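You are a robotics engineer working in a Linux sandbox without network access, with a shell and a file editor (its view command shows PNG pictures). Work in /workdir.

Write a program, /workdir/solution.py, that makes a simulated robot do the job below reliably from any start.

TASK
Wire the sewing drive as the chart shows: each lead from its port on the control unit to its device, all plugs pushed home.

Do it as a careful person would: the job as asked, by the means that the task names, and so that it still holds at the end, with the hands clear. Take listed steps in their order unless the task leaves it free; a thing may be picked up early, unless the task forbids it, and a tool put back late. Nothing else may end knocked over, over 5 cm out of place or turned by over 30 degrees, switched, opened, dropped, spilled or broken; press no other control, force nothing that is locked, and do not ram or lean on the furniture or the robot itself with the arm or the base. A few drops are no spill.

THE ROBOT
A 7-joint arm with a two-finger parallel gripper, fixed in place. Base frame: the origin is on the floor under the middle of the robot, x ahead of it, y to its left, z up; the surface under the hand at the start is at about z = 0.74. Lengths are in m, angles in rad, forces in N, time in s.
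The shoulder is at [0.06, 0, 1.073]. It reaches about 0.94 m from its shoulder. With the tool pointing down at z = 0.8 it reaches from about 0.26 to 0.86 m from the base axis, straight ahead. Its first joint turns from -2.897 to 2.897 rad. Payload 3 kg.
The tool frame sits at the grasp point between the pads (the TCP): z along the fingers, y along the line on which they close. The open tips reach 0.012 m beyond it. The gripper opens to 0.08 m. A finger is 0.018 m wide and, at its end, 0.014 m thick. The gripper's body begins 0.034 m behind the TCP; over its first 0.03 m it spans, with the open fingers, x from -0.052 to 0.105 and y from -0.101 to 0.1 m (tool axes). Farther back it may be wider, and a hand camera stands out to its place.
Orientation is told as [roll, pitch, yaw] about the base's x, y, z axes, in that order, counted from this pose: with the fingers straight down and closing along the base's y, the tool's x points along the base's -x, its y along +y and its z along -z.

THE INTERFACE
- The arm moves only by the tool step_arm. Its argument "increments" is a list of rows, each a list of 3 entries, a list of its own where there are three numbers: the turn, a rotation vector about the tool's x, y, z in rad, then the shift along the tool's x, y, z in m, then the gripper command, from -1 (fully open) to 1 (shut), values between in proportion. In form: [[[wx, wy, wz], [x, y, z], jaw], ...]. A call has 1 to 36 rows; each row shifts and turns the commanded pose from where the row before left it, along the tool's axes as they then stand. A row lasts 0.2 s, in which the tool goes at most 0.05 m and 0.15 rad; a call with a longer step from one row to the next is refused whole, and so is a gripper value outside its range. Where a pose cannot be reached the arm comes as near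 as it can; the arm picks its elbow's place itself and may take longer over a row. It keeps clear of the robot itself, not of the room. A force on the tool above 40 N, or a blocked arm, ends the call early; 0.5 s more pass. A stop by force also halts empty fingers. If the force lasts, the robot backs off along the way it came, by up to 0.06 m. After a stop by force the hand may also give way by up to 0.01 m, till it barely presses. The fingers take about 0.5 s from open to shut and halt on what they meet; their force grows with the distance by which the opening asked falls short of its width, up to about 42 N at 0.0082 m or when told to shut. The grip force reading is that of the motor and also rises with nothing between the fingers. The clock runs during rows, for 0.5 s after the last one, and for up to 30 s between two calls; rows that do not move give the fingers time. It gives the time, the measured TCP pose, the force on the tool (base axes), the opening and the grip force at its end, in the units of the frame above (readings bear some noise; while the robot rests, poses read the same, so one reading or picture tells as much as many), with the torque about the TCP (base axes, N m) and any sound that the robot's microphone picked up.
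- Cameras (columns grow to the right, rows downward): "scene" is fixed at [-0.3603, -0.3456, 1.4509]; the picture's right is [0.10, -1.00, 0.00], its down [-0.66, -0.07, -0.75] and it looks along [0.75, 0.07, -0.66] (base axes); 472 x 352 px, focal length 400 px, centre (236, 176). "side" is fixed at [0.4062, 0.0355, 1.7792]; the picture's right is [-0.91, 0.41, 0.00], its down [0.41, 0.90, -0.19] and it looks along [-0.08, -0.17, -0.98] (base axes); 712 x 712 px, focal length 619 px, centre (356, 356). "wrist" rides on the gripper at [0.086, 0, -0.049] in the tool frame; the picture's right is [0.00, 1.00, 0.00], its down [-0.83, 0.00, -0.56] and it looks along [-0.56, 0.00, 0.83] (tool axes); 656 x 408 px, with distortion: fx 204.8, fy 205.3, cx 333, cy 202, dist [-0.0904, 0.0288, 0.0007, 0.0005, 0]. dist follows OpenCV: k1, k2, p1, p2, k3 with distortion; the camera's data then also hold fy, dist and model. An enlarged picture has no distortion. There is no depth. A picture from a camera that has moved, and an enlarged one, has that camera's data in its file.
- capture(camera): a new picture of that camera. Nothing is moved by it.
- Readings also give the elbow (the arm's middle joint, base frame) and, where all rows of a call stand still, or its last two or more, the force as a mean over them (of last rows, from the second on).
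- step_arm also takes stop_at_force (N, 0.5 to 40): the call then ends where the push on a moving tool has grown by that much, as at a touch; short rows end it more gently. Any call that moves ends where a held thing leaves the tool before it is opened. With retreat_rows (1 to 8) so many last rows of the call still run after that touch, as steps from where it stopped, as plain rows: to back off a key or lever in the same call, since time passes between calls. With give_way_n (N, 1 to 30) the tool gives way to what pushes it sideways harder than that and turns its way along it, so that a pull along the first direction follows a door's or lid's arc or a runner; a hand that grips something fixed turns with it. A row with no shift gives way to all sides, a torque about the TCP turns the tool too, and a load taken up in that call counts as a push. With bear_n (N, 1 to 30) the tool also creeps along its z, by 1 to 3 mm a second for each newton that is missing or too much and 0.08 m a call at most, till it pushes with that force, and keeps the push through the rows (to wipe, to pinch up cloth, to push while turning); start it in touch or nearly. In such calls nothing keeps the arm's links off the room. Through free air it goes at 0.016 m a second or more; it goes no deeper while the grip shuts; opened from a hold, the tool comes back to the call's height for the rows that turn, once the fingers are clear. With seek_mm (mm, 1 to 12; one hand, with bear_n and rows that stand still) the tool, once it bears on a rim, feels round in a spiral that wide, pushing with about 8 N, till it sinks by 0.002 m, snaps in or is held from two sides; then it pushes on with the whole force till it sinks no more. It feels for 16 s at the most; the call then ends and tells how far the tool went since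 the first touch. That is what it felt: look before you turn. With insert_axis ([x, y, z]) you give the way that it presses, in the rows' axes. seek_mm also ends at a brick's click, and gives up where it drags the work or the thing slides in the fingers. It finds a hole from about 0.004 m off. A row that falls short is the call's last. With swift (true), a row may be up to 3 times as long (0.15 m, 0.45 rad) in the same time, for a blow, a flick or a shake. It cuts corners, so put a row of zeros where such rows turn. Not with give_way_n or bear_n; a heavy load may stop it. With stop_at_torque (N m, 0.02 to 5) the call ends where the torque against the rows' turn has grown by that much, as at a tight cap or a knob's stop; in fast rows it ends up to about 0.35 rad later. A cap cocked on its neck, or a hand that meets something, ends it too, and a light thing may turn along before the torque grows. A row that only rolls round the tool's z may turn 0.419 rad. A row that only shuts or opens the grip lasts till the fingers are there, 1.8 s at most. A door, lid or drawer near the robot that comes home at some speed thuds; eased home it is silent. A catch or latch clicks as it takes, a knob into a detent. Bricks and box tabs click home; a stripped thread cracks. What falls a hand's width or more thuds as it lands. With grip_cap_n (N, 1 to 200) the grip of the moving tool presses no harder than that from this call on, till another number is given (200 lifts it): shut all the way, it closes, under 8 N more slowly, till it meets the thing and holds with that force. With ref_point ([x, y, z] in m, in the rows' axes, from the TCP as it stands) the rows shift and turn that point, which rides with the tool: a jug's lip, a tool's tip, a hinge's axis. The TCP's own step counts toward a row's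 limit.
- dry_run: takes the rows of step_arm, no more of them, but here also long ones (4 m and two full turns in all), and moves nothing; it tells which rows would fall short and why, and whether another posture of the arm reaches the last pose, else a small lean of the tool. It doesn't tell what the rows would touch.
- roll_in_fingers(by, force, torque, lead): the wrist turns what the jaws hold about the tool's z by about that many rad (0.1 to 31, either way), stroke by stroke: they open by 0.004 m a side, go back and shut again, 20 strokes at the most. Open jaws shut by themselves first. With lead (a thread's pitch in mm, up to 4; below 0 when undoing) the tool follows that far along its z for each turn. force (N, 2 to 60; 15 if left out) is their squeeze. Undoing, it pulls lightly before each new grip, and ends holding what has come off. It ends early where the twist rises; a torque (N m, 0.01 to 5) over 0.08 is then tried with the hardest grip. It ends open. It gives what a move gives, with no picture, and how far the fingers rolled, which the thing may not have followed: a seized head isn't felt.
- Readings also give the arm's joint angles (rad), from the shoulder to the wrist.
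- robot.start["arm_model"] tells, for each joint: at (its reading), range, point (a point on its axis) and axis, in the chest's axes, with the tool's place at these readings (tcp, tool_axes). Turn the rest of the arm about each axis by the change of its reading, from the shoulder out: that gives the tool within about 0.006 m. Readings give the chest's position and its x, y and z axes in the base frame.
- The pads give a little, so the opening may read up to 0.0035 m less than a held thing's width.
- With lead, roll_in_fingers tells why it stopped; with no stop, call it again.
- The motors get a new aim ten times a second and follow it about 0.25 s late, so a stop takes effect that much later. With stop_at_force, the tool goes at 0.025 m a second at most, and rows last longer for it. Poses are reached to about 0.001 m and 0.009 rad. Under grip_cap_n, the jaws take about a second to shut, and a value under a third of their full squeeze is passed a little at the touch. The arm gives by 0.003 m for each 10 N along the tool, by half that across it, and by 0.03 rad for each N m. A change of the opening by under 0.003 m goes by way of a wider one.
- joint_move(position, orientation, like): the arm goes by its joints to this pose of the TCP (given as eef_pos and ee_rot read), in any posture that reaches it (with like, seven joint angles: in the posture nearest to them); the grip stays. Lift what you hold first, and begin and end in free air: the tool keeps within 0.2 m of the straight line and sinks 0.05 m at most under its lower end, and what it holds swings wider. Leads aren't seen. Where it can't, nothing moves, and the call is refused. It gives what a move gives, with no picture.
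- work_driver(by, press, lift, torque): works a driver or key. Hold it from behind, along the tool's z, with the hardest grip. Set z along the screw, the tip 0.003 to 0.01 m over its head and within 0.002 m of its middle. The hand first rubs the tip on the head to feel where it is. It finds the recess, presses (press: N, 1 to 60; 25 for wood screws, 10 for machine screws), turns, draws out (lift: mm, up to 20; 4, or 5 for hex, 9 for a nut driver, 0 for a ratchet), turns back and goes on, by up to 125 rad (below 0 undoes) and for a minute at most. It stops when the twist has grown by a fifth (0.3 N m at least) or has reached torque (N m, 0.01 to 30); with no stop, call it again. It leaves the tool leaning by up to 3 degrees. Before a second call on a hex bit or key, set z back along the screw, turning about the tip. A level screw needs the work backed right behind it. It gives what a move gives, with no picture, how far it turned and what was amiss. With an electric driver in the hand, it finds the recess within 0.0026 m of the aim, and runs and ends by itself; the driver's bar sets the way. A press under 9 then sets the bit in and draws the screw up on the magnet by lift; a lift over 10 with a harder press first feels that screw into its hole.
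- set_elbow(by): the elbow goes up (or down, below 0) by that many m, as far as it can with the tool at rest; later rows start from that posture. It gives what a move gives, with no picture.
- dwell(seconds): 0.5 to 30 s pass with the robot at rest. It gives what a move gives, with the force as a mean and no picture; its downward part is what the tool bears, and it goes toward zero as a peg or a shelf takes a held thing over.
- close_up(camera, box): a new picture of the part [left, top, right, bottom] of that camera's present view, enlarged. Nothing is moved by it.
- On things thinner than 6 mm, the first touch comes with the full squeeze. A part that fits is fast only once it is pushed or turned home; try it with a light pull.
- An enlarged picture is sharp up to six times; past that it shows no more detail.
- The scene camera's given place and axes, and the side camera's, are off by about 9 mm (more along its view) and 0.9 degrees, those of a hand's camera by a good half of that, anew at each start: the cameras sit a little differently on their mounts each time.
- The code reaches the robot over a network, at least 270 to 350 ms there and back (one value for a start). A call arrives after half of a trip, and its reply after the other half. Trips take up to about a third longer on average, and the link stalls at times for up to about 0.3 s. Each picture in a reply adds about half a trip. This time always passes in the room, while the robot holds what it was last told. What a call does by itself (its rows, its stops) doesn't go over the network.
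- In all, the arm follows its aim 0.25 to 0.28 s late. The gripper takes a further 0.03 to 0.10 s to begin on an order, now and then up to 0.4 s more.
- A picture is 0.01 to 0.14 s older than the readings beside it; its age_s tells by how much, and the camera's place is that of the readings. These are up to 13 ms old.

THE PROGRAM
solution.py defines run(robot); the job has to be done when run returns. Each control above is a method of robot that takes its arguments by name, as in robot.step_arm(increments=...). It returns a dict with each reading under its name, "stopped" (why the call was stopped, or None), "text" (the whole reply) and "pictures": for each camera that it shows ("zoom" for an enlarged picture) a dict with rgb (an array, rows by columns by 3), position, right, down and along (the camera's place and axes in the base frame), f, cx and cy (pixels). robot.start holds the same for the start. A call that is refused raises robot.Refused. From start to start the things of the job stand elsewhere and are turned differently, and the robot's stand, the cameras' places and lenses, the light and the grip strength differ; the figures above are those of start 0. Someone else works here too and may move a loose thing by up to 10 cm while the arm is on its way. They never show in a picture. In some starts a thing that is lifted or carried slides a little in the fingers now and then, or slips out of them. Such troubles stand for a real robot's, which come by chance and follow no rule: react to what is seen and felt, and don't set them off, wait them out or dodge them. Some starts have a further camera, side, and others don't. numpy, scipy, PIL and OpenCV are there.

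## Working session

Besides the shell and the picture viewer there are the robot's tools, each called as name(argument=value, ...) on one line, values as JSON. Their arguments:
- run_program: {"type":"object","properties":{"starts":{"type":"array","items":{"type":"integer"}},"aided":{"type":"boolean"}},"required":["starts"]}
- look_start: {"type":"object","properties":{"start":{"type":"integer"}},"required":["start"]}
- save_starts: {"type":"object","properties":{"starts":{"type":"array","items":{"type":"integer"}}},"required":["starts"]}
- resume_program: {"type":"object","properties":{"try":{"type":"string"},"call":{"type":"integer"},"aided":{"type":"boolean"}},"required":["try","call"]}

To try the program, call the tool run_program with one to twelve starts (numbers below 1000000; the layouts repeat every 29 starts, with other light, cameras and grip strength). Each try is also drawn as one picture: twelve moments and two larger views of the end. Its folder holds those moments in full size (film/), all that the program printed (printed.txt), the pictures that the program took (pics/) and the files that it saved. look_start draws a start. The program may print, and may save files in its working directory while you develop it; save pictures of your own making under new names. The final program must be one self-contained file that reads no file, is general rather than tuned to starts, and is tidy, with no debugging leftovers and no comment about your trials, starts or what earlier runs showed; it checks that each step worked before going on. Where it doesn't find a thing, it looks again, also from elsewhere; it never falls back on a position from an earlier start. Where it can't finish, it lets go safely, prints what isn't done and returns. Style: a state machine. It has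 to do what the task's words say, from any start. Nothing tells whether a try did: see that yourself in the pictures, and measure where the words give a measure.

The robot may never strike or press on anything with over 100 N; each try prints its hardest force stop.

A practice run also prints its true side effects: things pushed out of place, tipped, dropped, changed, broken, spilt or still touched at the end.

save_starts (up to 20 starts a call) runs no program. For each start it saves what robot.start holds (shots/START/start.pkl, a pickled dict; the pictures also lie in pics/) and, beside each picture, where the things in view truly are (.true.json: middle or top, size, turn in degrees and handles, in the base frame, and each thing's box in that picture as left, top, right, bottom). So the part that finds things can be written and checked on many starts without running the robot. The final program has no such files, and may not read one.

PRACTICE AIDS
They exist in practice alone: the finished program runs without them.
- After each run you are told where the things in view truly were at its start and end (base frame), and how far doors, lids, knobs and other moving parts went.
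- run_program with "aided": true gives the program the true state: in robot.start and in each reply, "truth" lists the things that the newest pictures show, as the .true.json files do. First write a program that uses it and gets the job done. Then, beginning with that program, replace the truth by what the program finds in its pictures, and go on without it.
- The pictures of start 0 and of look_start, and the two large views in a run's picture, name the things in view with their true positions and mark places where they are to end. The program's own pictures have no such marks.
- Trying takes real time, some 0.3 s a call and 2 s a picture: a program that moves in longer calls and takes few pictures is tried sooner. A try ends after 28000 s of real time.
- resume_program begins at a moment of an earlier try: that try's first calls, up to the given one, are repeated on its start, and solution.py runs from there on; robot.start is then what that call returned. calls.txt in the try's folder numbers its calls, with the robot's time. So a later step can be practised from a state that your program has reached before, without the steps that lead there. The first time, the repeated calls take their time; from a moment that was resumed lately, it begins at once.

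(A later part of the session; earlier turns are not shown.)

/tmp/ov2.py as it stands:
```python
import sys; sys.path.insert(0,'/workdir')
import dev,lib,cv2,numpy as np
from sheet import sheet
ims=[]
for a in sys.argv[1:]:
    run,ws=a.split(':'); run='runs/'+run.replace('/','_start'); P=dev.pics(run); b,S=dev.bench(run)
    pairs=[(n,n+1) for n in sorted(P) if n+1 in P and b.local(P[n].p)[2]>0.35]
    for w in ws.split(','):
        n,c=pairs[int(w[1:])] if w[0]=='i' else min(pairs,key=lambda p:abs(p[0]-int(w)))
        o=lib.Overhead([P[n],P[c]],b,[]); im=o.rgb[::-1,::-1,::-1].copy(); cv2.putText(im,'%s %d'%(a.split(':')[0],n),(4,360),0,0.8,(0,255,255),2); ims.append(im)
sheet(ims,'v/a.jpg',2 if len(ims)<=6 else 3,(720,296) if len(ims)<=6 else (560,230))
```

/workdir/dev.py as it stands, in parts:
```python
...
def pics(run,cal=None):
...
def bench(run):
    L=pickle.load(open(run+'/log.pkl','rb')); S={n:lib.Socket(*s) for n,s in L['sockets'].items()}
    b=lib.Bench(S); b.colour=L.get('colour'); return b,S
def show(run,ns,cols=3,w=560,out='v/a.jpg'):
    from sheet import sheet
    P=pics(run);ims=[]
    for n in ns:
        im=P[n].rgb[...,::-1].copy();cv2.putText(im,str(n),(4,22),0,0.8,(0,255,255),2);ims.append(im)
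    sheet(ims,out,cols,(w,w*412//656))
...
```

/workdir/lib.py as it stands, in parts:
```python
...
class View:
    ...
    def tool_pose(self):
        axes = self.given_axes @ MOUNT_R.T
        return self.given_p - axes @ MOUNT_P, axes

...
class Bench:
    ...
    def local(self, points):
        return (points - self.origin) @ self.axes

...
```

View /workdir/v/a.jpg

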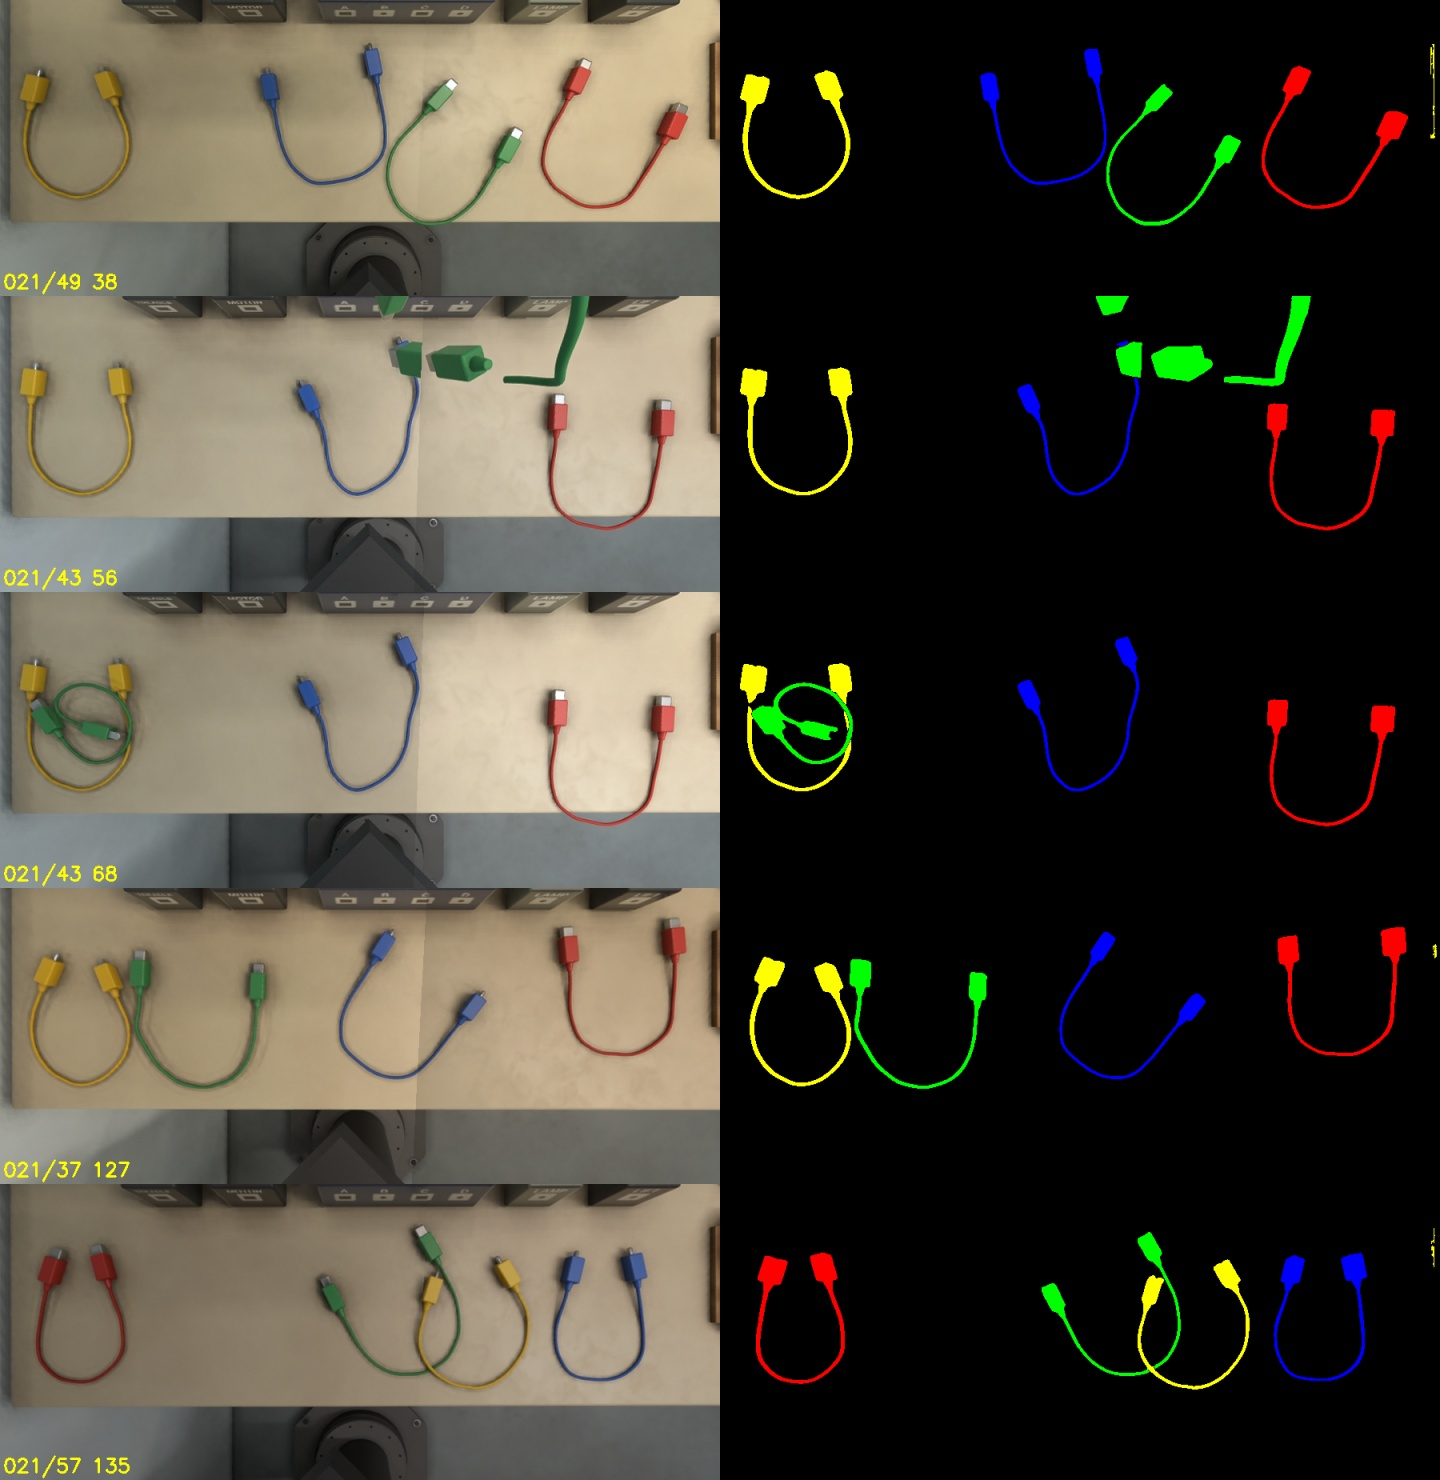

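```bash
cd /workdir; sh lg.sh 021_start43 39 68 230; cat lg.sh; cat dev.py; sed -n 1,30p sheet.py
```

```text
   #39 close_up wrist
    lead green [(-145, -30, 32), (-81, -143, 29)] bend [-232.0, -153.0] len 300 {}
    lead yellow [(-80, 452, -8), (-79, 345, 8)] bend [-217.0, 397.0] len 298 {}
    lead red [(-122, -194, -3), (-130, -324, -3)] bend [-260.0, -250.0] len 304 {}
    lead blue [(-99, 112, 25), (-46, -8, 21)] bend [-207.0, 24.0] len 240 {}
STATE CHOOSE 39
    plan ready [] stuck [] [('green', 0.255), ('yellow', -0.105), ('red', 0.4), ('blue', -0.25), ('red', 0.08)]
    carry green [-0.215  0.255  0.025] handle [-0.232 -0.153] 119 s 0.0
STATE PINCH_CABLE 39
   #40 joint_move t=91.9 p=[0.3262, 0.1087, 0.9096] q=[0.68, -0.36, -0.32, 2.87, -0.14, 0.9, -2.37] F=[-0.2, -0.7, -0.1] w=0.0797 
   #41 t=93.7 p=[0.3258, 0.1088, 0.7973] q=[0.74, 0.09, -0.32, 2.86, 0.06, 0.5, -2.53] F=[-0.4, 0.0, -0.2] w=0.0517 
   #42 close_up wrist
   #43 t=96.6 p=[0.3249, 0.1087, 0.7736] q=[0.71, 0.18, -0.27, 2.87, 0.18, 0.37, -2.6] F=[0.3, 0.6, -0.9] w=0.018 
   #44 t=99.0 p=[0.3263, 0.1048, 0.7573] q=[0.3, 0.28, 0.18, 2.98, 0.42, -0.12, -2.81] F=[0.4, 0.0, 0.2] w=0.018 
   #45 t=100.5 p=[0.326, 0.107, 0.7545] q=[0.3, 0.29, 0.19, 2.97, 0.42, -0.13, -2.79] F=[-0.2, -0.2, -0.6] w=0.018 
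   #46 t=102.0 p=[0.3248, 0.1069, 0.7525] q=[0.33, 0.3, 0.17, 2.97, 0.42, -0.14, -2.8] F=[0.6, -0.9, 1.3] w=0.018 ["stopped in row 1: the force on the tool changed by as much as was asked; the commanded pose now lies on the row's 
   #47 t=104.2 p=[0.3249, 0.1069, 0.7525] q=[0.33, 0.3, 0.17, 2.97, 0.42, -0.14, -2.8] F=[-0.1, 1.1, 0.1] w=0.0031 ['mean force: [0.06, -0.05, 0.07]']
STATE CARRY_LEAD 47
   #48 t=108.4 p=[0.3554, 0.2106, 1.0002] q=[0.92, -0.5, -0.31, 2.75, -0.19, 0.88, -2.1] F=[-0.7, -0.7, -0.5] w=0.0031 
   #49 t=113.0 p=[0.1357, 0.4947, 0.999] q=[1.18, -0.05, 0.24, 2.33, 0.01, 0.87, -0.96] F=[-0.2, 0.1, 0.0] w=0.0031 
   #50 t=117.6 p=[0.0561, 0.4177, 0.7897] q=[1.35, 0.29, 0.18, 2.64, -0.22, 0.22, -0.6] F=[0.2, 0.5, 0.7] w=0.0031 
   #51 t=119.7 p=[0.0524, 0.4113, 0.7726] q=[1.4, 0.34, 0.13, 2.64, -0.27, 0.17, -0.56] F=[-0.2, -1.3, 1.3] w=0.0031 ["stopped in row 6: the force on the tool changed by as much as was asked; the commanded pose now lies on the row
   #52 t=121.2 p=[0.0522, 0.4115, 0.7719] q=[1.4, 0.34, 0.13, 2.64, -0.27, 0.17, -0.56] F=[0.2, -0.6, -0.8] w=0.0243 ['mean force: [-0.06, -0.2, 0.34]']
   #53 t=122.8 p=[0.0507, 0.412, 0.8018] q=[1.34, 0.24, 0.21, 2.67, -0.21, 0.25, -0.61] F=[1.0, 0.8, 0.6] w=0.0243 
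   #54 t=125.1 p=[0.0511, 0.4117, 0.9112] q=[1.28, -0.12, 0.33, 2.68, 0.07, 0.57, -0.81] F=[0.6, 0.4, -0.7] w=0.0801 
STATE SURVEY 54
   #55 joint_move t=127.6 p=[0.2928, 0.3622, 1.0841] q=[0.97, -0.15, 0.0, 2.16, 0.06, 1.47, 0.17] F=[-0.1, 0.9, -0.1] w=0.0801 
   #56 close_up wrist
   #57 close_up wrist
    lead green [(-47, -56, 114), (-62, -95, -58)] bend [-77.0, -133.0] len 52 {}
    lead yellow [(-80, 451, -8), (-79, 345, 8)] bend [-217.0, 398.0] len 298 {}
    lead red [(-122, -194, -3), (-130, -323, -3)] bend [-260.0, -249.0] len 304 {}
    lead blue [(-100, 112, 25)] bend [-207.0, 24.0] len 344 {'green': 21}
STATE CHOOSE 57
    plan ready [] stuck [] [('yellow', -0.105), ('red', 0.255), ('blue', -0.25), ('red', 0.08)]
    carry yellow [-0.215 -0.104  0.025] handle [-0.217  0.398] 88 s 0.001
STATE PINCH_CABLE 57
   #58 joint_move t=136.9 p=[-0.0533, 0.5082, 0.9098] q=[1.74, 0.17, 0.05, 2.32, -0.02, 0.66, -0.51] F=[-0.5, 1.4, -0.3] w=0.0801 
   #59 t=138.8 p=[-0.0539, 0.5085, 0.7986] q=[1.72, 0.43, 0.06, 2.31, -0.06, 0.4, -0.48] F=[-0.2, 0.0, 0.6] w=0.0521 
   #60 close_up wrist
   #61 t=141.7 p=[-0.0532, 0.5086, 0.7706] q=[1.75, 0.5, 0.04, 2.29, -0.05, 0.35, -0.49] F=[0.3, -0.2, -0.1] w=0.0184 
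   #62 t=143.9 p=[-0.055, 0.5081, 0.758] q=[1.75, 0.54, 0.04, 2.28, -0.05, 0.32, -0.49] F=[-0.2, -0.5, -0.4] w=0.0184 
   #63 t=145.8 p=[-0.0528, 0.5083, 0.756] q=[1.74, 0.54, 0.04, 2.28, -0.06, 0.31, -0.49] F=[0.4, 0.0, 0.8] w=0.0184 ["stopped in row 3: the force on the tool changed by as much as was asked; the commanded pose now lies on the row'
TROUBLE PINCH_CABLE something lies under the fingers
STATE RECOVER 63
   #64 t=147.2 p=[-0.0528, 0.5083, 0.7559] q=[1.74, 0.54, 0.04, 2.28, -0.06, 0.31, -0.49] F=[-1.0, 0.2, 1.2] w=0.0242 ['mean force: [0.15, 0.07, -0.19]']
   #65 t=148.9 p=[-0.053, 0.5071, 0.786] q=[1.74, 0.46, 0.05, 2.31, -0.05, 0.38, -0.49] F=[0.2, 0.7, 0.1] w=0.0242 
   #66 t=151.4 p=[-0.0536, 0.509, 0.92] q=[1.69, 0.15, 0.1, 2.31, -0.02, 0.68, -0.52] F=[-0.4, -0.3, -0.6] w=0.0799 
STATE SURVEY 66
   #67 joint_move t=153.8 p=[0.2924, 0.3621, 1.0846] q=[1.02, -0.15, -0.05, 2.16, 0.06, 1.48, 0.18] F=[-0.6, -0.2, -0.2] w=0.0799 
   #68 close_up wrist
# lg.sh run from to : log between calls
awk -v a=$2 -v b=$3 '{ if (match($0,/^   #[0-9]+/)) { n=substr($0,5,RLENGTH-4)+0 } if (n>=a && n<=b) print }' runs/$1/log.txt | sed 's/step_arm //' | cut -c1-${4:-230}
import json,glob,cv2,numpy as np,pickle
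import lib
def load(f,cal=np.zeros(6)):
    d=json.load(open(f[:-4]+'.json')); d['rgb']=cv2.imread(f)[...,::-1].copy(); return lib.View(d,cal)
def zooms(run): return sorted(glob.glob(run+'/pics/*zoom.png'),key=lambda f:int(f.split('/')[-1].split('_')[0]))
def pics(run,cal=None):
    if cal is None:
        try: cal=pickle.load(open(run+'/log.pkl','rb'))['cal']
        except Exception: cal=np.zeros(6)
    out={};f=open(run+'/pics.pkl','rb')
    while True:
        try: n,c,d,png,truth=pickle.load(f)
        except Exception: break
        d['rgb']=cv2.imdecode(png,1)[...,::-1].copy(); v=lib.View(d,cal if d['rgb'].shape[1]==656 else np.zeros(6)); v.truth=truth; out[n]=v
    return out
def bench(run):
    L=pickle.load(open(run+'/log.pkl','rb')); S={n:lib.Socket(*s) for n,s in L['sockets'].items()}
    b=lib.Bench(S); b.colour=L.get('colour'); return b,S
def show(run,ns,cols=3,w=560,out='v/a.jpg'):
    from sheet import sheet
    P=pics(run);ims=[]
    for n in ns:
        im=P[n].rgb[...,::-1].copy();cv2.putText(im,str(n),(4,22),0,0.8,(0,255,255),2);ims.append(im)
    sheet(ims,out,cols,(w,w*412//656))
def showall(run,sel,cols=5,size=(400,300)):
    from sheet import sheet
    P=pics(run);ims=[]
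    for n in P:
        if sel(n,P[n]):
            im=P[n].rgb[...,::-1].copy();cv2.putText(im,str(n),(4,22),0,0.8,(0,255,255),2);ims.append(im)
    sheet(ims,'v/a.jpg',cols,size)
import sys,glob,cv2,numpy as np
def sheet(files,out,cols=3,size=(656,412)):
    ims=[]
    for f in files:
        a=cv2.imread(f) if isinstance(f,str) else f
        s=min(size[0]/a.shape[1],size[1]/a.shape[0]); a=cv2.resize(a,None,fx=s,fy=s,interpolation=cv2.INTER_AREA if s<1 else cv2.INTER_CUBIC)
        im=np.zeros((size[1],size[0],3),np.uint8); a=a[:size[1],:size[0]]; im[:a.shape[0],:a.shape[1]]=a
        if isinstance(f,str): cv2.putText(im,f.split('/')[-1][:-4],(4,16),0,0.5,(0,255,255),1)
        ims.append(im)
    while len(ims)%cols: ims.append(0*ims[0])
    cv2.imwrite(out,np.vstack([np.hstack(ims[k:k+cols]) for k in range(0,len(ims),cols)]))
if __name__=='__main__':
    cols=int(sys.argv[1]); w=int(sys.argv[2])
    sheet(sys.argv[3:],'v/a.jpg',cols,(w,w*412//656))
```

```bash
cd /workdir; ls runs/021_start43 runs/021_start43/film | head -40; python3 -c "
import dev
dev.show('runs/021_start43',[42,56,57,60],2,700)
P=dev.pics('runs/021_start43'); b,S=dev.bench('runs/021_start43')
import numpy as np
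for n in (42,56,57,60):
    v=P[n]; p,ax=v.tool_pose()
    print(n,b.local(p).round(3))
    for t in v.truth:
        if 'green' in t['name']: print('   ',t['name'],b.local(np.array(t['centre'])).round(3),((np.array(t['centre'])-p)@ax).round(3),t.get('size'))
"; sh lg.sh 021_start43 51 51 500
```

```text
runs/021_start43:
calls.txt
film
film.png
log.pkl
log.txt
pics
pics.pkl
printed.txt
solution.py

runs/021_start43/film:
00_0s.png
01_51s.png
02_154s.png
03_256s.png
04_513s.png
05_795s.png
06_1095s.png
07_1352s.png
08_1850s.png
09_2277s.png
10_2950s.png
11_3204s.png
42 [-0.232 -0.153  0.058]
    green lead [-0.192 -0.13   0.004] [ 0.011 -0.055  0.043] None
    green plug [-0.144 -0.027  0.009] [-0.055 -0.148  0.036] [0.017, 0.016, 0.055]
    green plug [-0.079 -0.141  0.009] [ 0.072 -0.144  0.006] [0.017, 0.016, 0.055]
56 [-0.076  0.05   0.345]
    green lead [-0.076 -0.004  0.298] [-0.016 -0.054  0.044] None
    green plug [-0.055  0.005  0.19 ] [-0.072 -0.045  0.139] [0.017, 0.016, 0.055]
    green plug [-0.11  -0.019  0.224] [-0.009 -0.069  0.125] [0.017, 0.016, 0.055]
57 [-0.076  0.05   0.344]
    green lead [-0.069  0.004  0.299] [-0.023 -0.046  0.041] None
    green plug [-0.025  0.025  0.198] [-0.098 -0.025  0.121] [0.017, 0.016, 0.055]
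    green plug [-0.1    0.003  0.219] [-0.021 -0.047  0.126] [0.017, 0.016, 0.055]
60 [-0.218  0.397  0.059]
    green lead [-0.182  0.402  0.048] [-0.005 -0.036  0.012] None
    green plug [-0.16   0.426  0.009] [-0.031 -0.057  0.051] [0.017, 0.016, 0.055]
    green plug [-0.158  0.374  0.013] [ 0.021 -0.061  0.047] [0.017, 0.016, 0.055]
   #51 t=119.7 p=[0.0524, 0.4113, 0.7726] q=[1.4, 0.34, 0.13, 2.64, -0.27, 0.17, -0.56] F=[-0.2, -1.3, 1.3] w=0.0031 ["stopped in row 6: the force on the tool changed by as much as was asked; the commanded pose now lies on the row's line, as far along as the tool got"]
```

View /workdir/v/a.jpg

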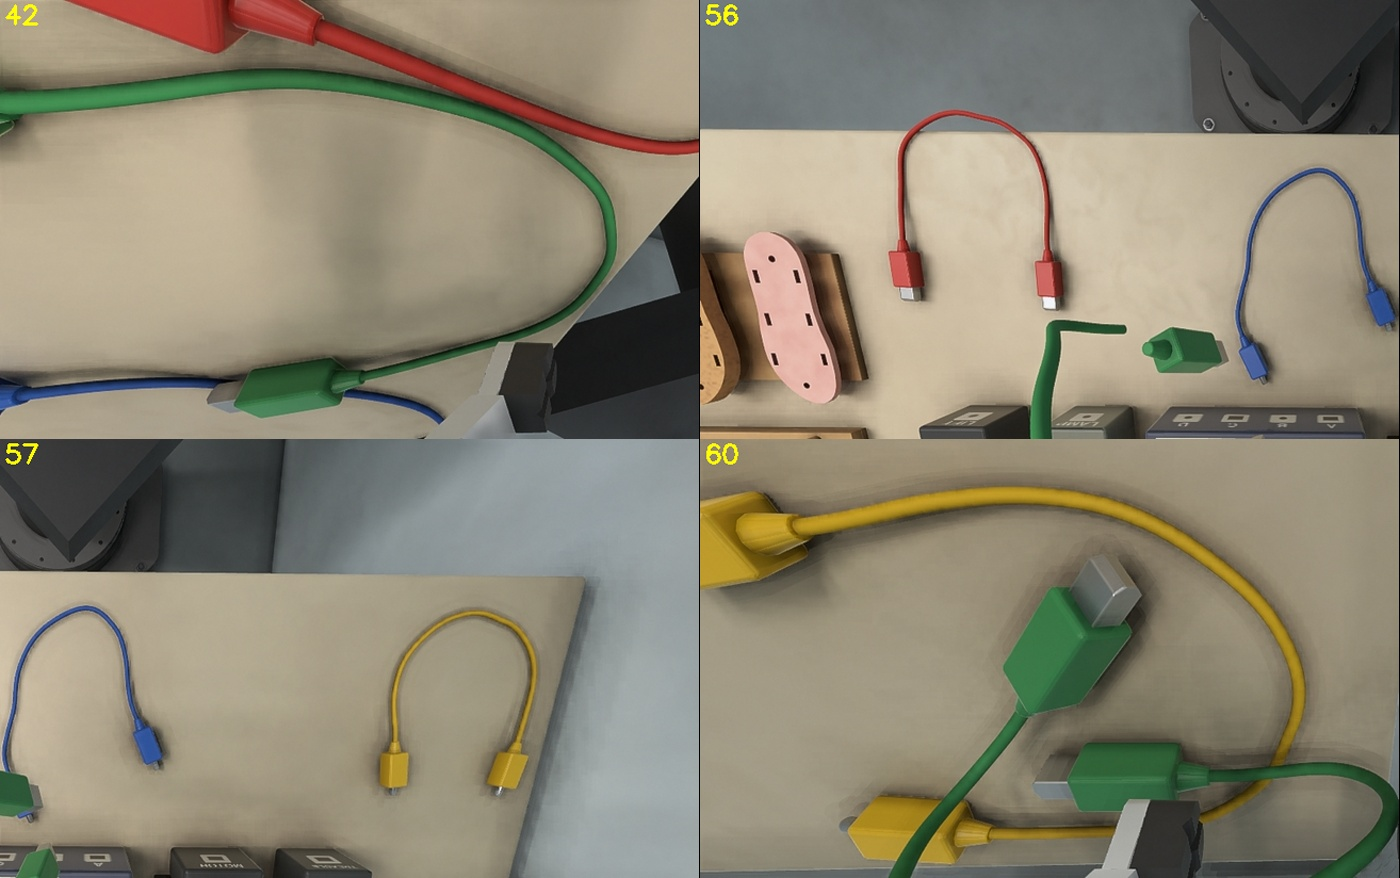

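```bash
cd /workdir; grep 'lead green\|carry\|take' runs/021_start43/log.txt | sed -n 30,70p | cut -c1-150; python3 /tmp/ov2.py 021/43:124,170,208,226,244,262,280,298,600
```

```text
    carry green [-0.211  0.275  0.025] handle [-0.22   0.274] 65 s 0.02
    lead green [(-114, 255, -69), (-140, 234, 72)] bend [-229.0, 258.0] len 154 {}
    carry green [-0.215  0.261  0.025] handle [-0.228  0.264] 79 s 0.006
    lead green [(-113, 259, -65), (-138, 243, 78)] bend [-230.0, 257.0] len 154 {}
    carry green [-0.215  0.261  0.025] handle [-0.228  0.263] 75 s 0.006
    lead green [(-113, 256, -67), (-137, 242, 78)] bend [-228.0, 251.0] len 144 {}
    carry green [-0.213  0.239  0.025] handle [-0.228  0.243] 99 s -0.016
    lead green [(-109, 288, -42), (-141, 253, 103)] bend [-227.0, 252.0] len 300 {}
    carry green [-0.212  0.274  0.025] handle [-0.225  0.272] 74 s 0.019
    lead green [(-118, 254, -66), (-142, 244, 87)] bend [-231.0, 248.0] len 144 {}
    carry green [-0.211  0.235  0.025] handle [-0.228  0.236] 106 s -0.02
    lead green [(-116, 259, -60), (-140, 240, 82)] bend [-231.0, 242.0] len 144 {}
    carry green [-0.213  0.239  0.025] handle [-0.228  0.235] 108 s -0.016
    lead green [(-105, 250, -64), (-143, 237, 82)] bend [-223.0, 254.0] len 300 {}
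    carry green [-0.215  0.256  0.025] handle [-0.223  0.254] 81 s 0.001
    lead green [(-113, 249, -70), (-137, 238, 76)] bend [-227.0, 255.0] len 152 {}
    carry green [-0.211  0.275  0.025] handle [-0.22   0.274] 62 s 0.02
    lead green [(-121, 286, -59), (-103, 243, 63)] bend [-218.0, 255.0] len 296 {}
    carry green [-0.211  0.235  0.025] handle [-0.211  0.237] 122 s -0.02
    lead green [(-119, 253, -71), (-143, 238, 78)] bend [-230.0, 248.0] len 144 {}
    carry green [-0.213  0.239  0.025] handle [-0.23  0.24] 95 s -0.016
    lead green [(-113, 276, -50), (-140, 236, 76)] bend [-232.0, 253.0] len 298 {}
    carry green [-0.215  0.255  0.025] handle [-0.232  0.253] 89 s 0.0
    lead green [(-111, 271, -54), (-136, 246, 80)] bend [-229.0, 254.0] len 152 {}
    carry green [-0.211  0.275  0.025] handle [-0.225  0.273] 67 s 0.02
    lead green [(-145, 264, 106), (-119, 257, -66)] bend [-224.0, 248.0] len 148 {}
    carry green [-0.214  0.267  0.025] handle [-0.226  0.256] 93 s 0.012
    lead green [(-118, 252, -73), (-142, 243, 74)] bend [-232.0, 263.0] len 152 {}
    carry green [-0.214  0.263  0.025] handle [-0.229  0.271] 70 s 0.008
    lead green [(-117, 255, -67), (-141, 243, 79)] bend [-232.0, 251.0] len 144 {}
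    carry green [-0.213  0.239  0.025] handle [-0.231  0.243] 103 s -0.016
    lead green [(-105, 247, -70), (-140, 240, 82)] bend [-220.0, 255.0] len 298 {}
    carry green [-0.212  0.274  0.025] handle [-0.213  0.273] 58 s 0.02
    lead green [(-115, 256, -67), (-138, 236, 76)] bend [-229.0, 255.0] len 152 {}
    carry green [-0.214  0.263  0.025] handle [-0.227  0.263] 75 s 0.008
    lead green [(-114, 253, -71), (-138, 238, 76)] bend [-228.0, 257.0] len 152 {}
    carry green [-0.214  0.263  0.025] handle [-0.226  0.264] 73 s 0.008
    lead green [(-114, 260, -61), (-139, 239, 77)] bend [-231.0, 248.0] len 144 {}
    carry green [-0.213  0.239  0.025] handle [-0.229  0.241] 104 s -0.016
    lead green [(-117, 246, -70), (-143, 244, 98)] bend [-228.0, 252.0] len 150 {}
    carry green [-0.211  0.275  0.025] handle [-0.223  0.269] 65 s 0.02
```

View /workdir/v/a.jpg

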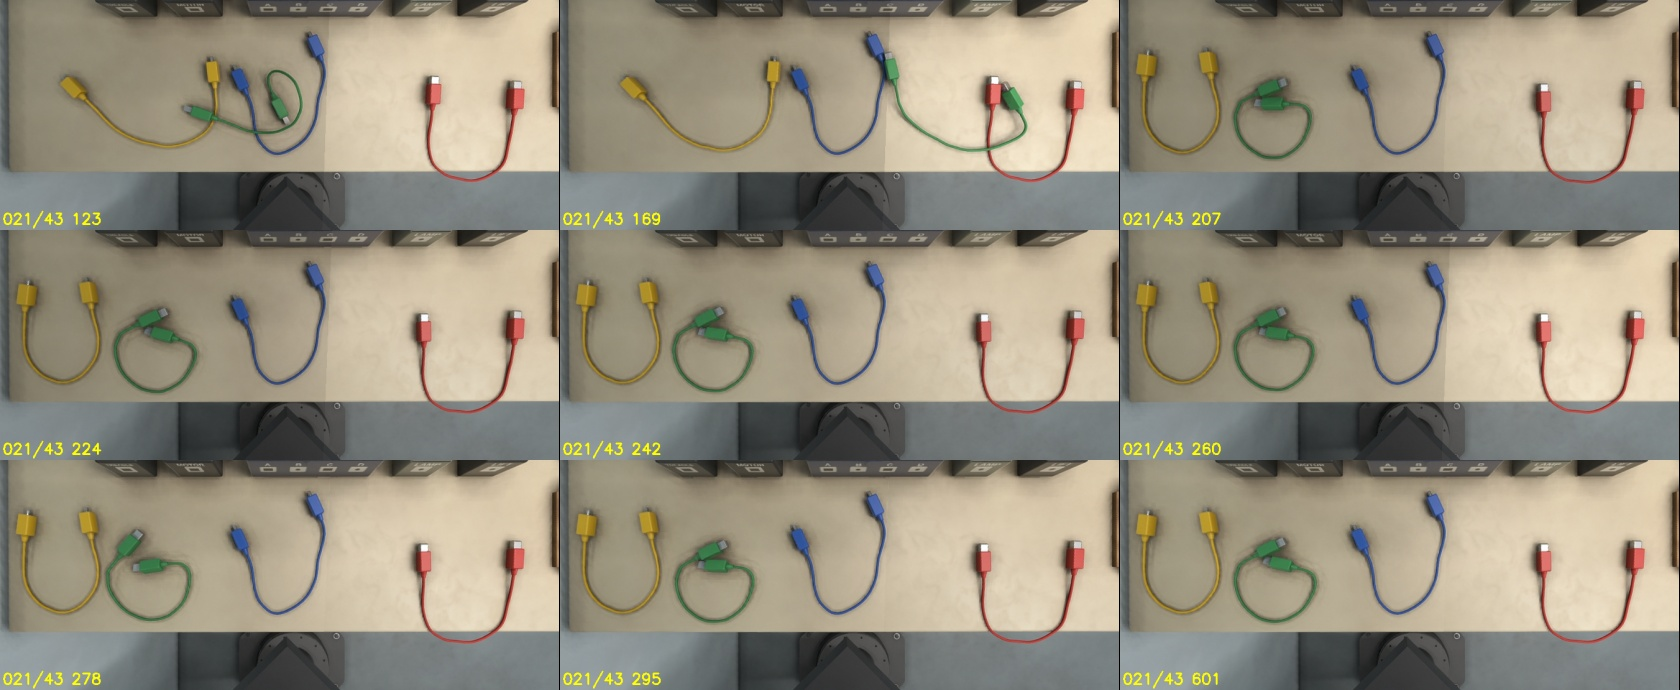

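```bash
cd /workdir; for s in 37 50 57; do echo == $s; grep 'carry\|take\|TROUBLE' runs/021_start$s/log.txt | awk '{printf "%s %s %s %s | ", $1,$2,$3,$4}' | sed 's/carry //g; s/\[-0.2[0-9]* //g' | fold -w 220; echo; done; sh lg.sh 021_start37 840 870 200
```

```text
== 37
yellow 0.4 | yellow 0.4 | green [-0.152 0.31 | yellow 0.399 | yellow 0.4 | yellow 0.4 | yellow 0.4 | green 0.255 | take green None [-77. | yellow 0.399 | yellow 0.4 | yellow 0.4 | green [-0.16 0.31 | green 0.252 | yellow
 0.399 | yellow 0.4 | yellow 0.4 | yellow 0.4 | yellow 0.4 | yellow 0.4 | green 0.263 | yellow 0.4 | yellow 0.4 | yellow 0.4 | yellow 0.4 | yellow 0.4 | yellow 0.4 | yellow 0.4 | blue -0.07 | yellow 0.4 | yellow 0.4 | re
d 0.079 | yellow 0.4 | yellow 0.4 | blue -0.249 | yellow -0.104 | take red motor [-81. | take red C [-79. | take yellow lamp [ | take yellow B [-76. | take blue lift [ | take blue D [ | take green treadle [-86. | take gr
een A [-56. | TROUBLE GRASP_PLUG something lies | green [-0.186 0.175 | take green A [-143. | 
== 50
yellow 0.255 | red [-0.145 0.4 | green [-0.15 -0.05 | green -0.135 | blue [-0.165 -0.195 | red 0.049 | green 0.384 | yellow -0.105 | green 0.239 | green 0.261 | green 0.239 | green 0.235 | green 0.278 | green 0.256 | blu
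e -0.251 | take red motor [-80. | take red C [-83. | take yellow lamp [ | take yellow B [-84. | take blue lift [ | take blue D [ | take green treadle [-86. | take green A [-76. | 
== 57
yellow 0.254 | red 0.4 | blue -0.249 | yellow -0.105 | yellow 0.256 | yellow -0.105 | yellow 0.275 | yellow -0.119 | yellow 0.235 | yellow -0.125 | yellow 0.254 | yellow 0.255 | yellow -0.105 | yellow 0.254 | yellow 0.25
5 | yellow 0.256 | yellow 0.256 | yellow 0.256 | yellow 0.256 | yellow 0.256 | green 0.079 | yellow -0.105 | green 0.256 | red 0.08 | take red motor [-76. | take red C [-76. | take yellow lamp [ | take yellow B [-81. | t
ake blue lift [ | take blue D [ | take green treadle [-73. | take green A [-74. | 
   #840 close_up wrist
    fit green met 0.89 at [-32.4 274.6  35.3] d [ 0. -0. -0.] rot [-0.001  0.01   0.001]
      truth [-31.6 275.3  36.1] 89
   #841 t=1922.7 p=[0.4829, -0.1647, 0.7862] q=[-0.24, 0.35, -0.11, 2.58, -0.01, 0.12, 0.44] F=[0.8, 0.9, 0.6] w=0.0161 
STATE ENTER_SOCKET 841
   #842 t=1925.3 p=[0.4869, -0.1696, 0.7856] q=[-0.26, 0.36, -0.1, 2.56, -0.0, 0.13, 0.43] F=[-0.1, 5.1, 0.9] w=0.0161 
    gap 9.7
STATE PUSH_HOME 842
   #843 t=1927.6 p=[0.4936, -0.1758, 0.7855] q=[-0.27, 0.37, -0.1, 2.53, 0.0, 0.16, 0.42] F=[-8.6, 14.5, 5.1] w=0.0161 ['heard: snap']
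   #844 t=1929.5 p=[0.4936, -0.1757, 0.7854] q=[-0.27, 0.37, -0.1, 2.53, 0.0, 0.15, 0.42] F=[-0.7, 0.0, 0.4] w=0.0261 ['mean force: [0.04, 0.0, -0.09]']
   #845 t=1931.4 p=[0.4969, -0.1815, 0.8255] q=[-0.26, 0.26, -0.12, 2.54, -0.02, 0.26, 0.42] F=[0.4, 0.2, -1.0] w=0.0261 
STATE CHECK_PLUG 845
   #846 close_up wrist
    fit green met 0.93 at [-16.1 274.8  35.7] d [-0.1 -0.1 -0.3] rot [-0.003  0.014  0.   ]
      truth [-15.3 276.   36.1] 90
   #847 t=1934.1 p=[0.4672, -0.1534, 0.9251] q=[-0.22, -0.11, -0.14, 2.66, -0.11, 0.51, 0.51] F=[-0.2, 0.9, 0.3] w=0.0261 
STATE SURVEY 847
   #848 joint_move t=1936.4 p=[0.2918, -0.2939, 1.0843] q=[-1.0, -0.32, 0.1, 2.33, -0.01, 1.48, -0.12] F=[-0.4, 0.0, -0.2] w=0.0261 
   #849 close_up wrist
   #850 close_up wrist
    lead green [(-56, 214, 38)] bend [-164.0, 256.0] len 360 {}
STATE CHOOSE 850
    take green A [-56. 214.   8.]
STATE GRASP_PLUG 850
   #851 joint_move t=1941.9 p=[0.418, -0.1915, 0.9071] q=[-0.75, -0.15, 0.27, 2.77, 0.11, 0.42, -0.16] F=[-0.5, 0.3, 0.3] w=0.0261 
   #852 t=1943.8 p=[0.4185, -0.191, 0.802] q=[-0.74, 0.23, 0.18, 2.74, -0.3, 0.08, 0.15] F=[0.1, -1.1, 0.3] w=0.0341 
   #853 close_up wrist
    fit green met 0.92 at [-57.2 214.4   7.7] d [-0.5  0.9 -0.3] rot [-0.004  0.002  0.625]
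      truth [-56.3 216.6   8.1] 90
   #854 t=1946.4 p=[0.4191, -0.1903, 0.7726] q=[-0.61, 0.34, 0.04, 2.7, -0.34, 0.0, 0.23] F=[0.1, -0.5, -0.7] w=0.0341 
   #855 t=1948.5 p=[0.4193, -0.1898, 0.7611] q=[-0.57, 0.38, 0.0, 2.69, -0.35, -0.03, 0.24] F=[-0.8, 0.4, 1.5] w=0.0341 
   #856 t=1950.0 p=[0.4182, -0.1908, 0.7597] q=[-0.54, 0.39, -0.03, 2.7, -0.35, -0.06, 0.25] F=[-1.1, 0.6, 0.8] w=0.034 ["stopped in row 2: the force on the tool changed by as much as was asked; the c
TROUBLE GRASP_PLUG something lies under the fingers
STATE RECOVER 856
   #857 t=1951.3 p=[0.4183, -0.1907, 0.7597] q=[-0.54, 0.39, -0.02, 2.7, -0.35, -0.06, 0.24] F=[-0.1, 0.9, -0.2] w=0.034 ['mean force: [0.35, 0.4, 0.65]']
   #858 t=1953.0 p=[0.418, -0.1907, 0.7895] q=[-0.75, 0.27, 0.2, 2.68, -0.24, 0.21, 0.14] F=[0.1, -0.4, 0.4] w=0.0342 
   #859 t=1955.5 p=[0.4194, -0.1904, 0.9203] q=[-0.8, -0.16, 0.32, 2.69, 0.08, 0.6, -0.08] F=[0.3, -0.4, 0.4] w=0.0801 
STATE SURVEY 859
   #860 joint_move t=1957.7 p=[0.2922, -0.2946, 1.0846] q=[-0.98, -0.32, 0.08, 2.33, -0.01, 1.48, -0.11] F=[0.2, 0.9, 1.3] w=0.0801 
   #861 close_up wrist
   #862 close_up wrist
    lead green [(-56, 214, 38)] bend [-164.0, 256.0] len 362 {}
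STATE CHOOSE 862
    carry green [-0.186  0.175  0.025] handle [-0.113  0.18 ] 17 s 0.124
STATE PINCH_CABLE 862
   #863 joint_move t=1962.9 p=[0.3582, -0.1759, 0.9099] q=[-0.78, -0.3, 0.28, 2.87, 0.15, 0.58, -0.14] F=[0.2, -0.3, -0.2] w=0.0801 
   #864 t=1964.8 p=[0.3588, -0.1761, 0.7995] q=[-0.8, 0.14, 0.22, 2.87, -0.18, 0.14, 0.08] F=[0.0, -0.1, 0.2] w=0.0181 
   #865 close_up wrist
   #866 t=1967.1 p=[0.3565, -0.1762, 0.7717] q=[-0.69, 0.26, 0.07, 2.84, -0.29, 0.05, 0.17] F=[-0.5, -0.3, -0.5] w=0.0181 
   #867 t=1969.4 p=[0.3568, -0.177, 0.7576] q=[-0.64, 0.31, 0.02, 2.82, -0.31, 0.0, 0.18] F=[0.0, 0.1, 0.2] w=0.0181 
   #868 t=1970.7 p=[0.3572, -0.178, 0.7546] q=[-0.62, 0.33, 0.0, 2.81, -0.31, 0.01, 0.18] F=[0.5, -0.7, -0.5] w=0.0181 
   #869 t=1971.7 p=[0.3579, -0.1773, 0.7537] q=[-0.61, 0.33, -0.01, 2.82, -0.31, -0.01, 0.19] F=[-0.1, 0.2, 0.4] w=0.0181 
   #870 t=1974.1 p=[0.3578, -0.1775, 0.7537] q=[-0.61, 0.33, -0.01, 2.82, -0.31, -0.01, 0.19] F=[0.3, 0.2, 0.3] w=0.0031 ['mean force: [0.1, 0.13, 0.14]']
STATE SPREAD_LEAD 870
```

```bash
cd /workdir; grep 'carry\|lead green' runs/021_start50/log.txt | head -32 | cut -c1-150; python3 /tmp/ov2.py 021/50:i0,i1,i2,i3,i4,i5,i6,i7,i8,i9,i10,i11,i12,i13,i14
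```

```text
    lead green [(-73, 76, -37), (-164, -12, -31)] bend [-222.0, 122.0] len 302 {}
    carry yellow [-0.215  0.255  0.025] handle [-0.215  0.218] 117 s -0.0
    lead green [(-73, 76, -38), (-164, -12, -34)] bend [-222.0, 122.0] len 302 {}
    carry red [-0.145  0.4    0.025] handle [-0.195 -0.084] -26 s 0.101
    lead green [(-73, 76, -38), (-164, -12, -34)] bend [-222.0, 122.0] len 302 {}
    carry green [-0.15  -0.05   0.025] handle [-0.133  0.124] -31 s 0.097
    lead green [(-87, -25, 2), (-110, -198, -11)] bend [-225.0, -101.0] len 304 {}
    carry green [-0.206 -0.135  0.025] handle [-0.226 -0.133] 105 s -0.031
    lead green [(-71, -96, -42), (-91, -141, 31)] bend [-210.0, -100.0] len 302 {}
    carry blue [-0.165 -0.195  0.025] handle [-0.185  0.145] 22 s 0.081
    lead green [(-71, -96, -42), (-91, -141, 32)] bend [-210.0, -98.0] len 300 {}
    carry red [-0.206  0.049  0.025] handle [-0.185  0.428] 79 s -0.033
    lead green [(-72, -96, -41), (-92, -141, 32)] bend [-210.0, -98.0] len 300 {}
    carry green [-0.213  0.384  0.025] handle [-0.213 -0.114] 87 s -0.016
    lead green [(-88, 423, -40), (-85, 381, 38)] bend [-216.0, 392.0] len 144 {}
    carry yellow [-0.215 -0.105  0.025] handle [-0.216  0.257] 88 s 0.0
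    lead green [(-88, 423, -39), (-85, 381, 39)] bend [-216.0, 392.0] len 144 {}
    carry green [-0.213  0.239  0.025] handle [-0.214  0.384] 107 s -0.016
    lead green [(-80, 274, -33), (-87, 230, 37)] bend [-215.0, 254.0] len 154 {}
    carry green [-0.215  0.261  0.025] handle [-0.214  0.259] 77 s 0.006
    lead green [(-100, 269, -54), (-79, 237, 35)] bend [-213.0, 250.0] len 144 {}
    carry green [-0.213  0.239  0.025] handle [-0.212  0.242] 106 s -0.016
    lead green [(-86, 265, -44), (-85, 225, 32)] bend [-216.0, 247.0] len 144 {}
    carry green [-0.211  0.235  0.025] handle [-0.214  0.235] 107 s -0.02
    lead green [(-123, 221, -87), (-89, 220, 25)] bend [-216.0, 270.0] len 136 {}
    carry green [-0.21   0.278  0.025] handle [-0.21   0.276] 49 s 0.024
    lead green [(-95, 278, -44), (-62, 236, 28)] bend [-208.0, 254.0] len 298 {}
    carry green [-0.215  0.256  0.025] handle [-0.208  0.254] 105 s 0.001
    lead green [(-86, 267, -43), (-81, 221, 27)] bend [-215.0, 257.0] len 298 {}
    carry blue [-0.215 -0.251  0.025] handle [-0.222 -0.243] 76 s -0.001
    lead green [(-86, 266, -43), (-81, 221, 27)] bend [-215.0, 256.0] len 298 {}
    lead green [(-86, 266, -43), (-81, 221, 27)] bend [-215.0, 256.0] len 298 {}
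```

View /workdir/v/a.jpg

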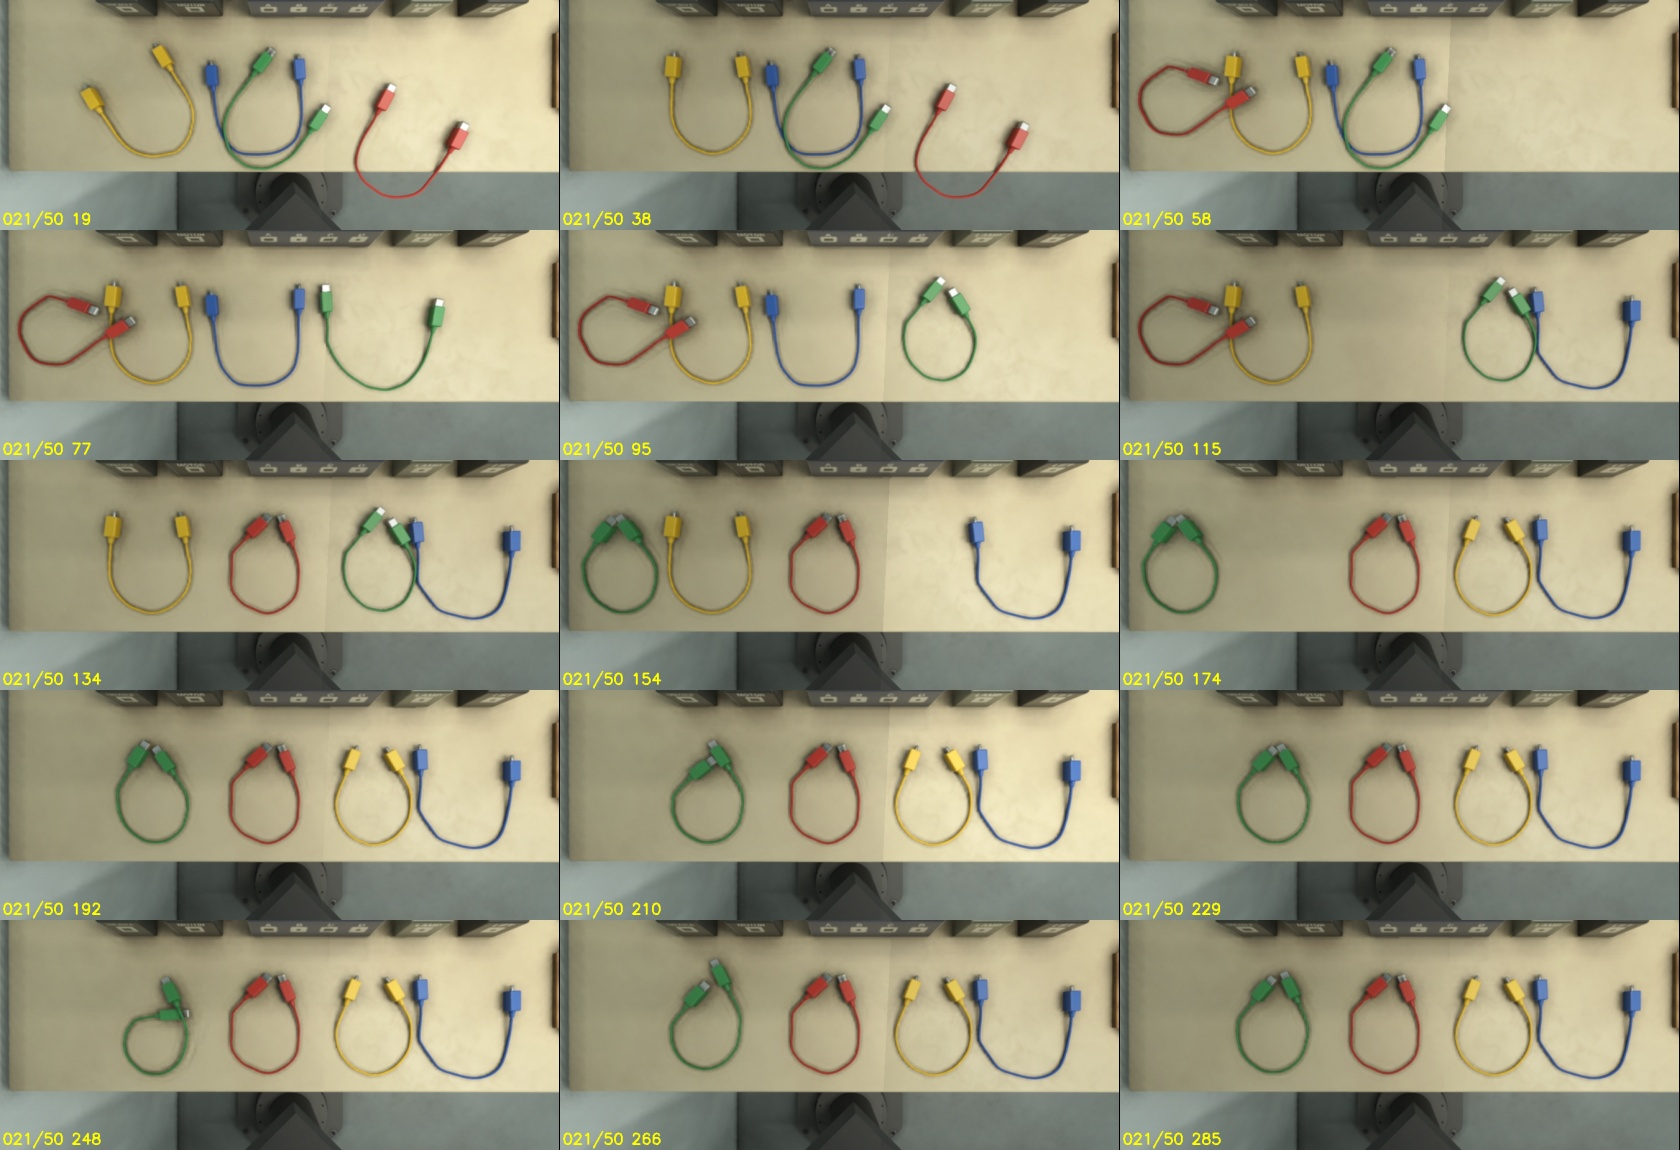

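```bash
cd /workdir; python3 -c "
import dev
dev.show('runs/021_start43',[72,99,127,136],2,700)
"
```

```text
(no output)
```

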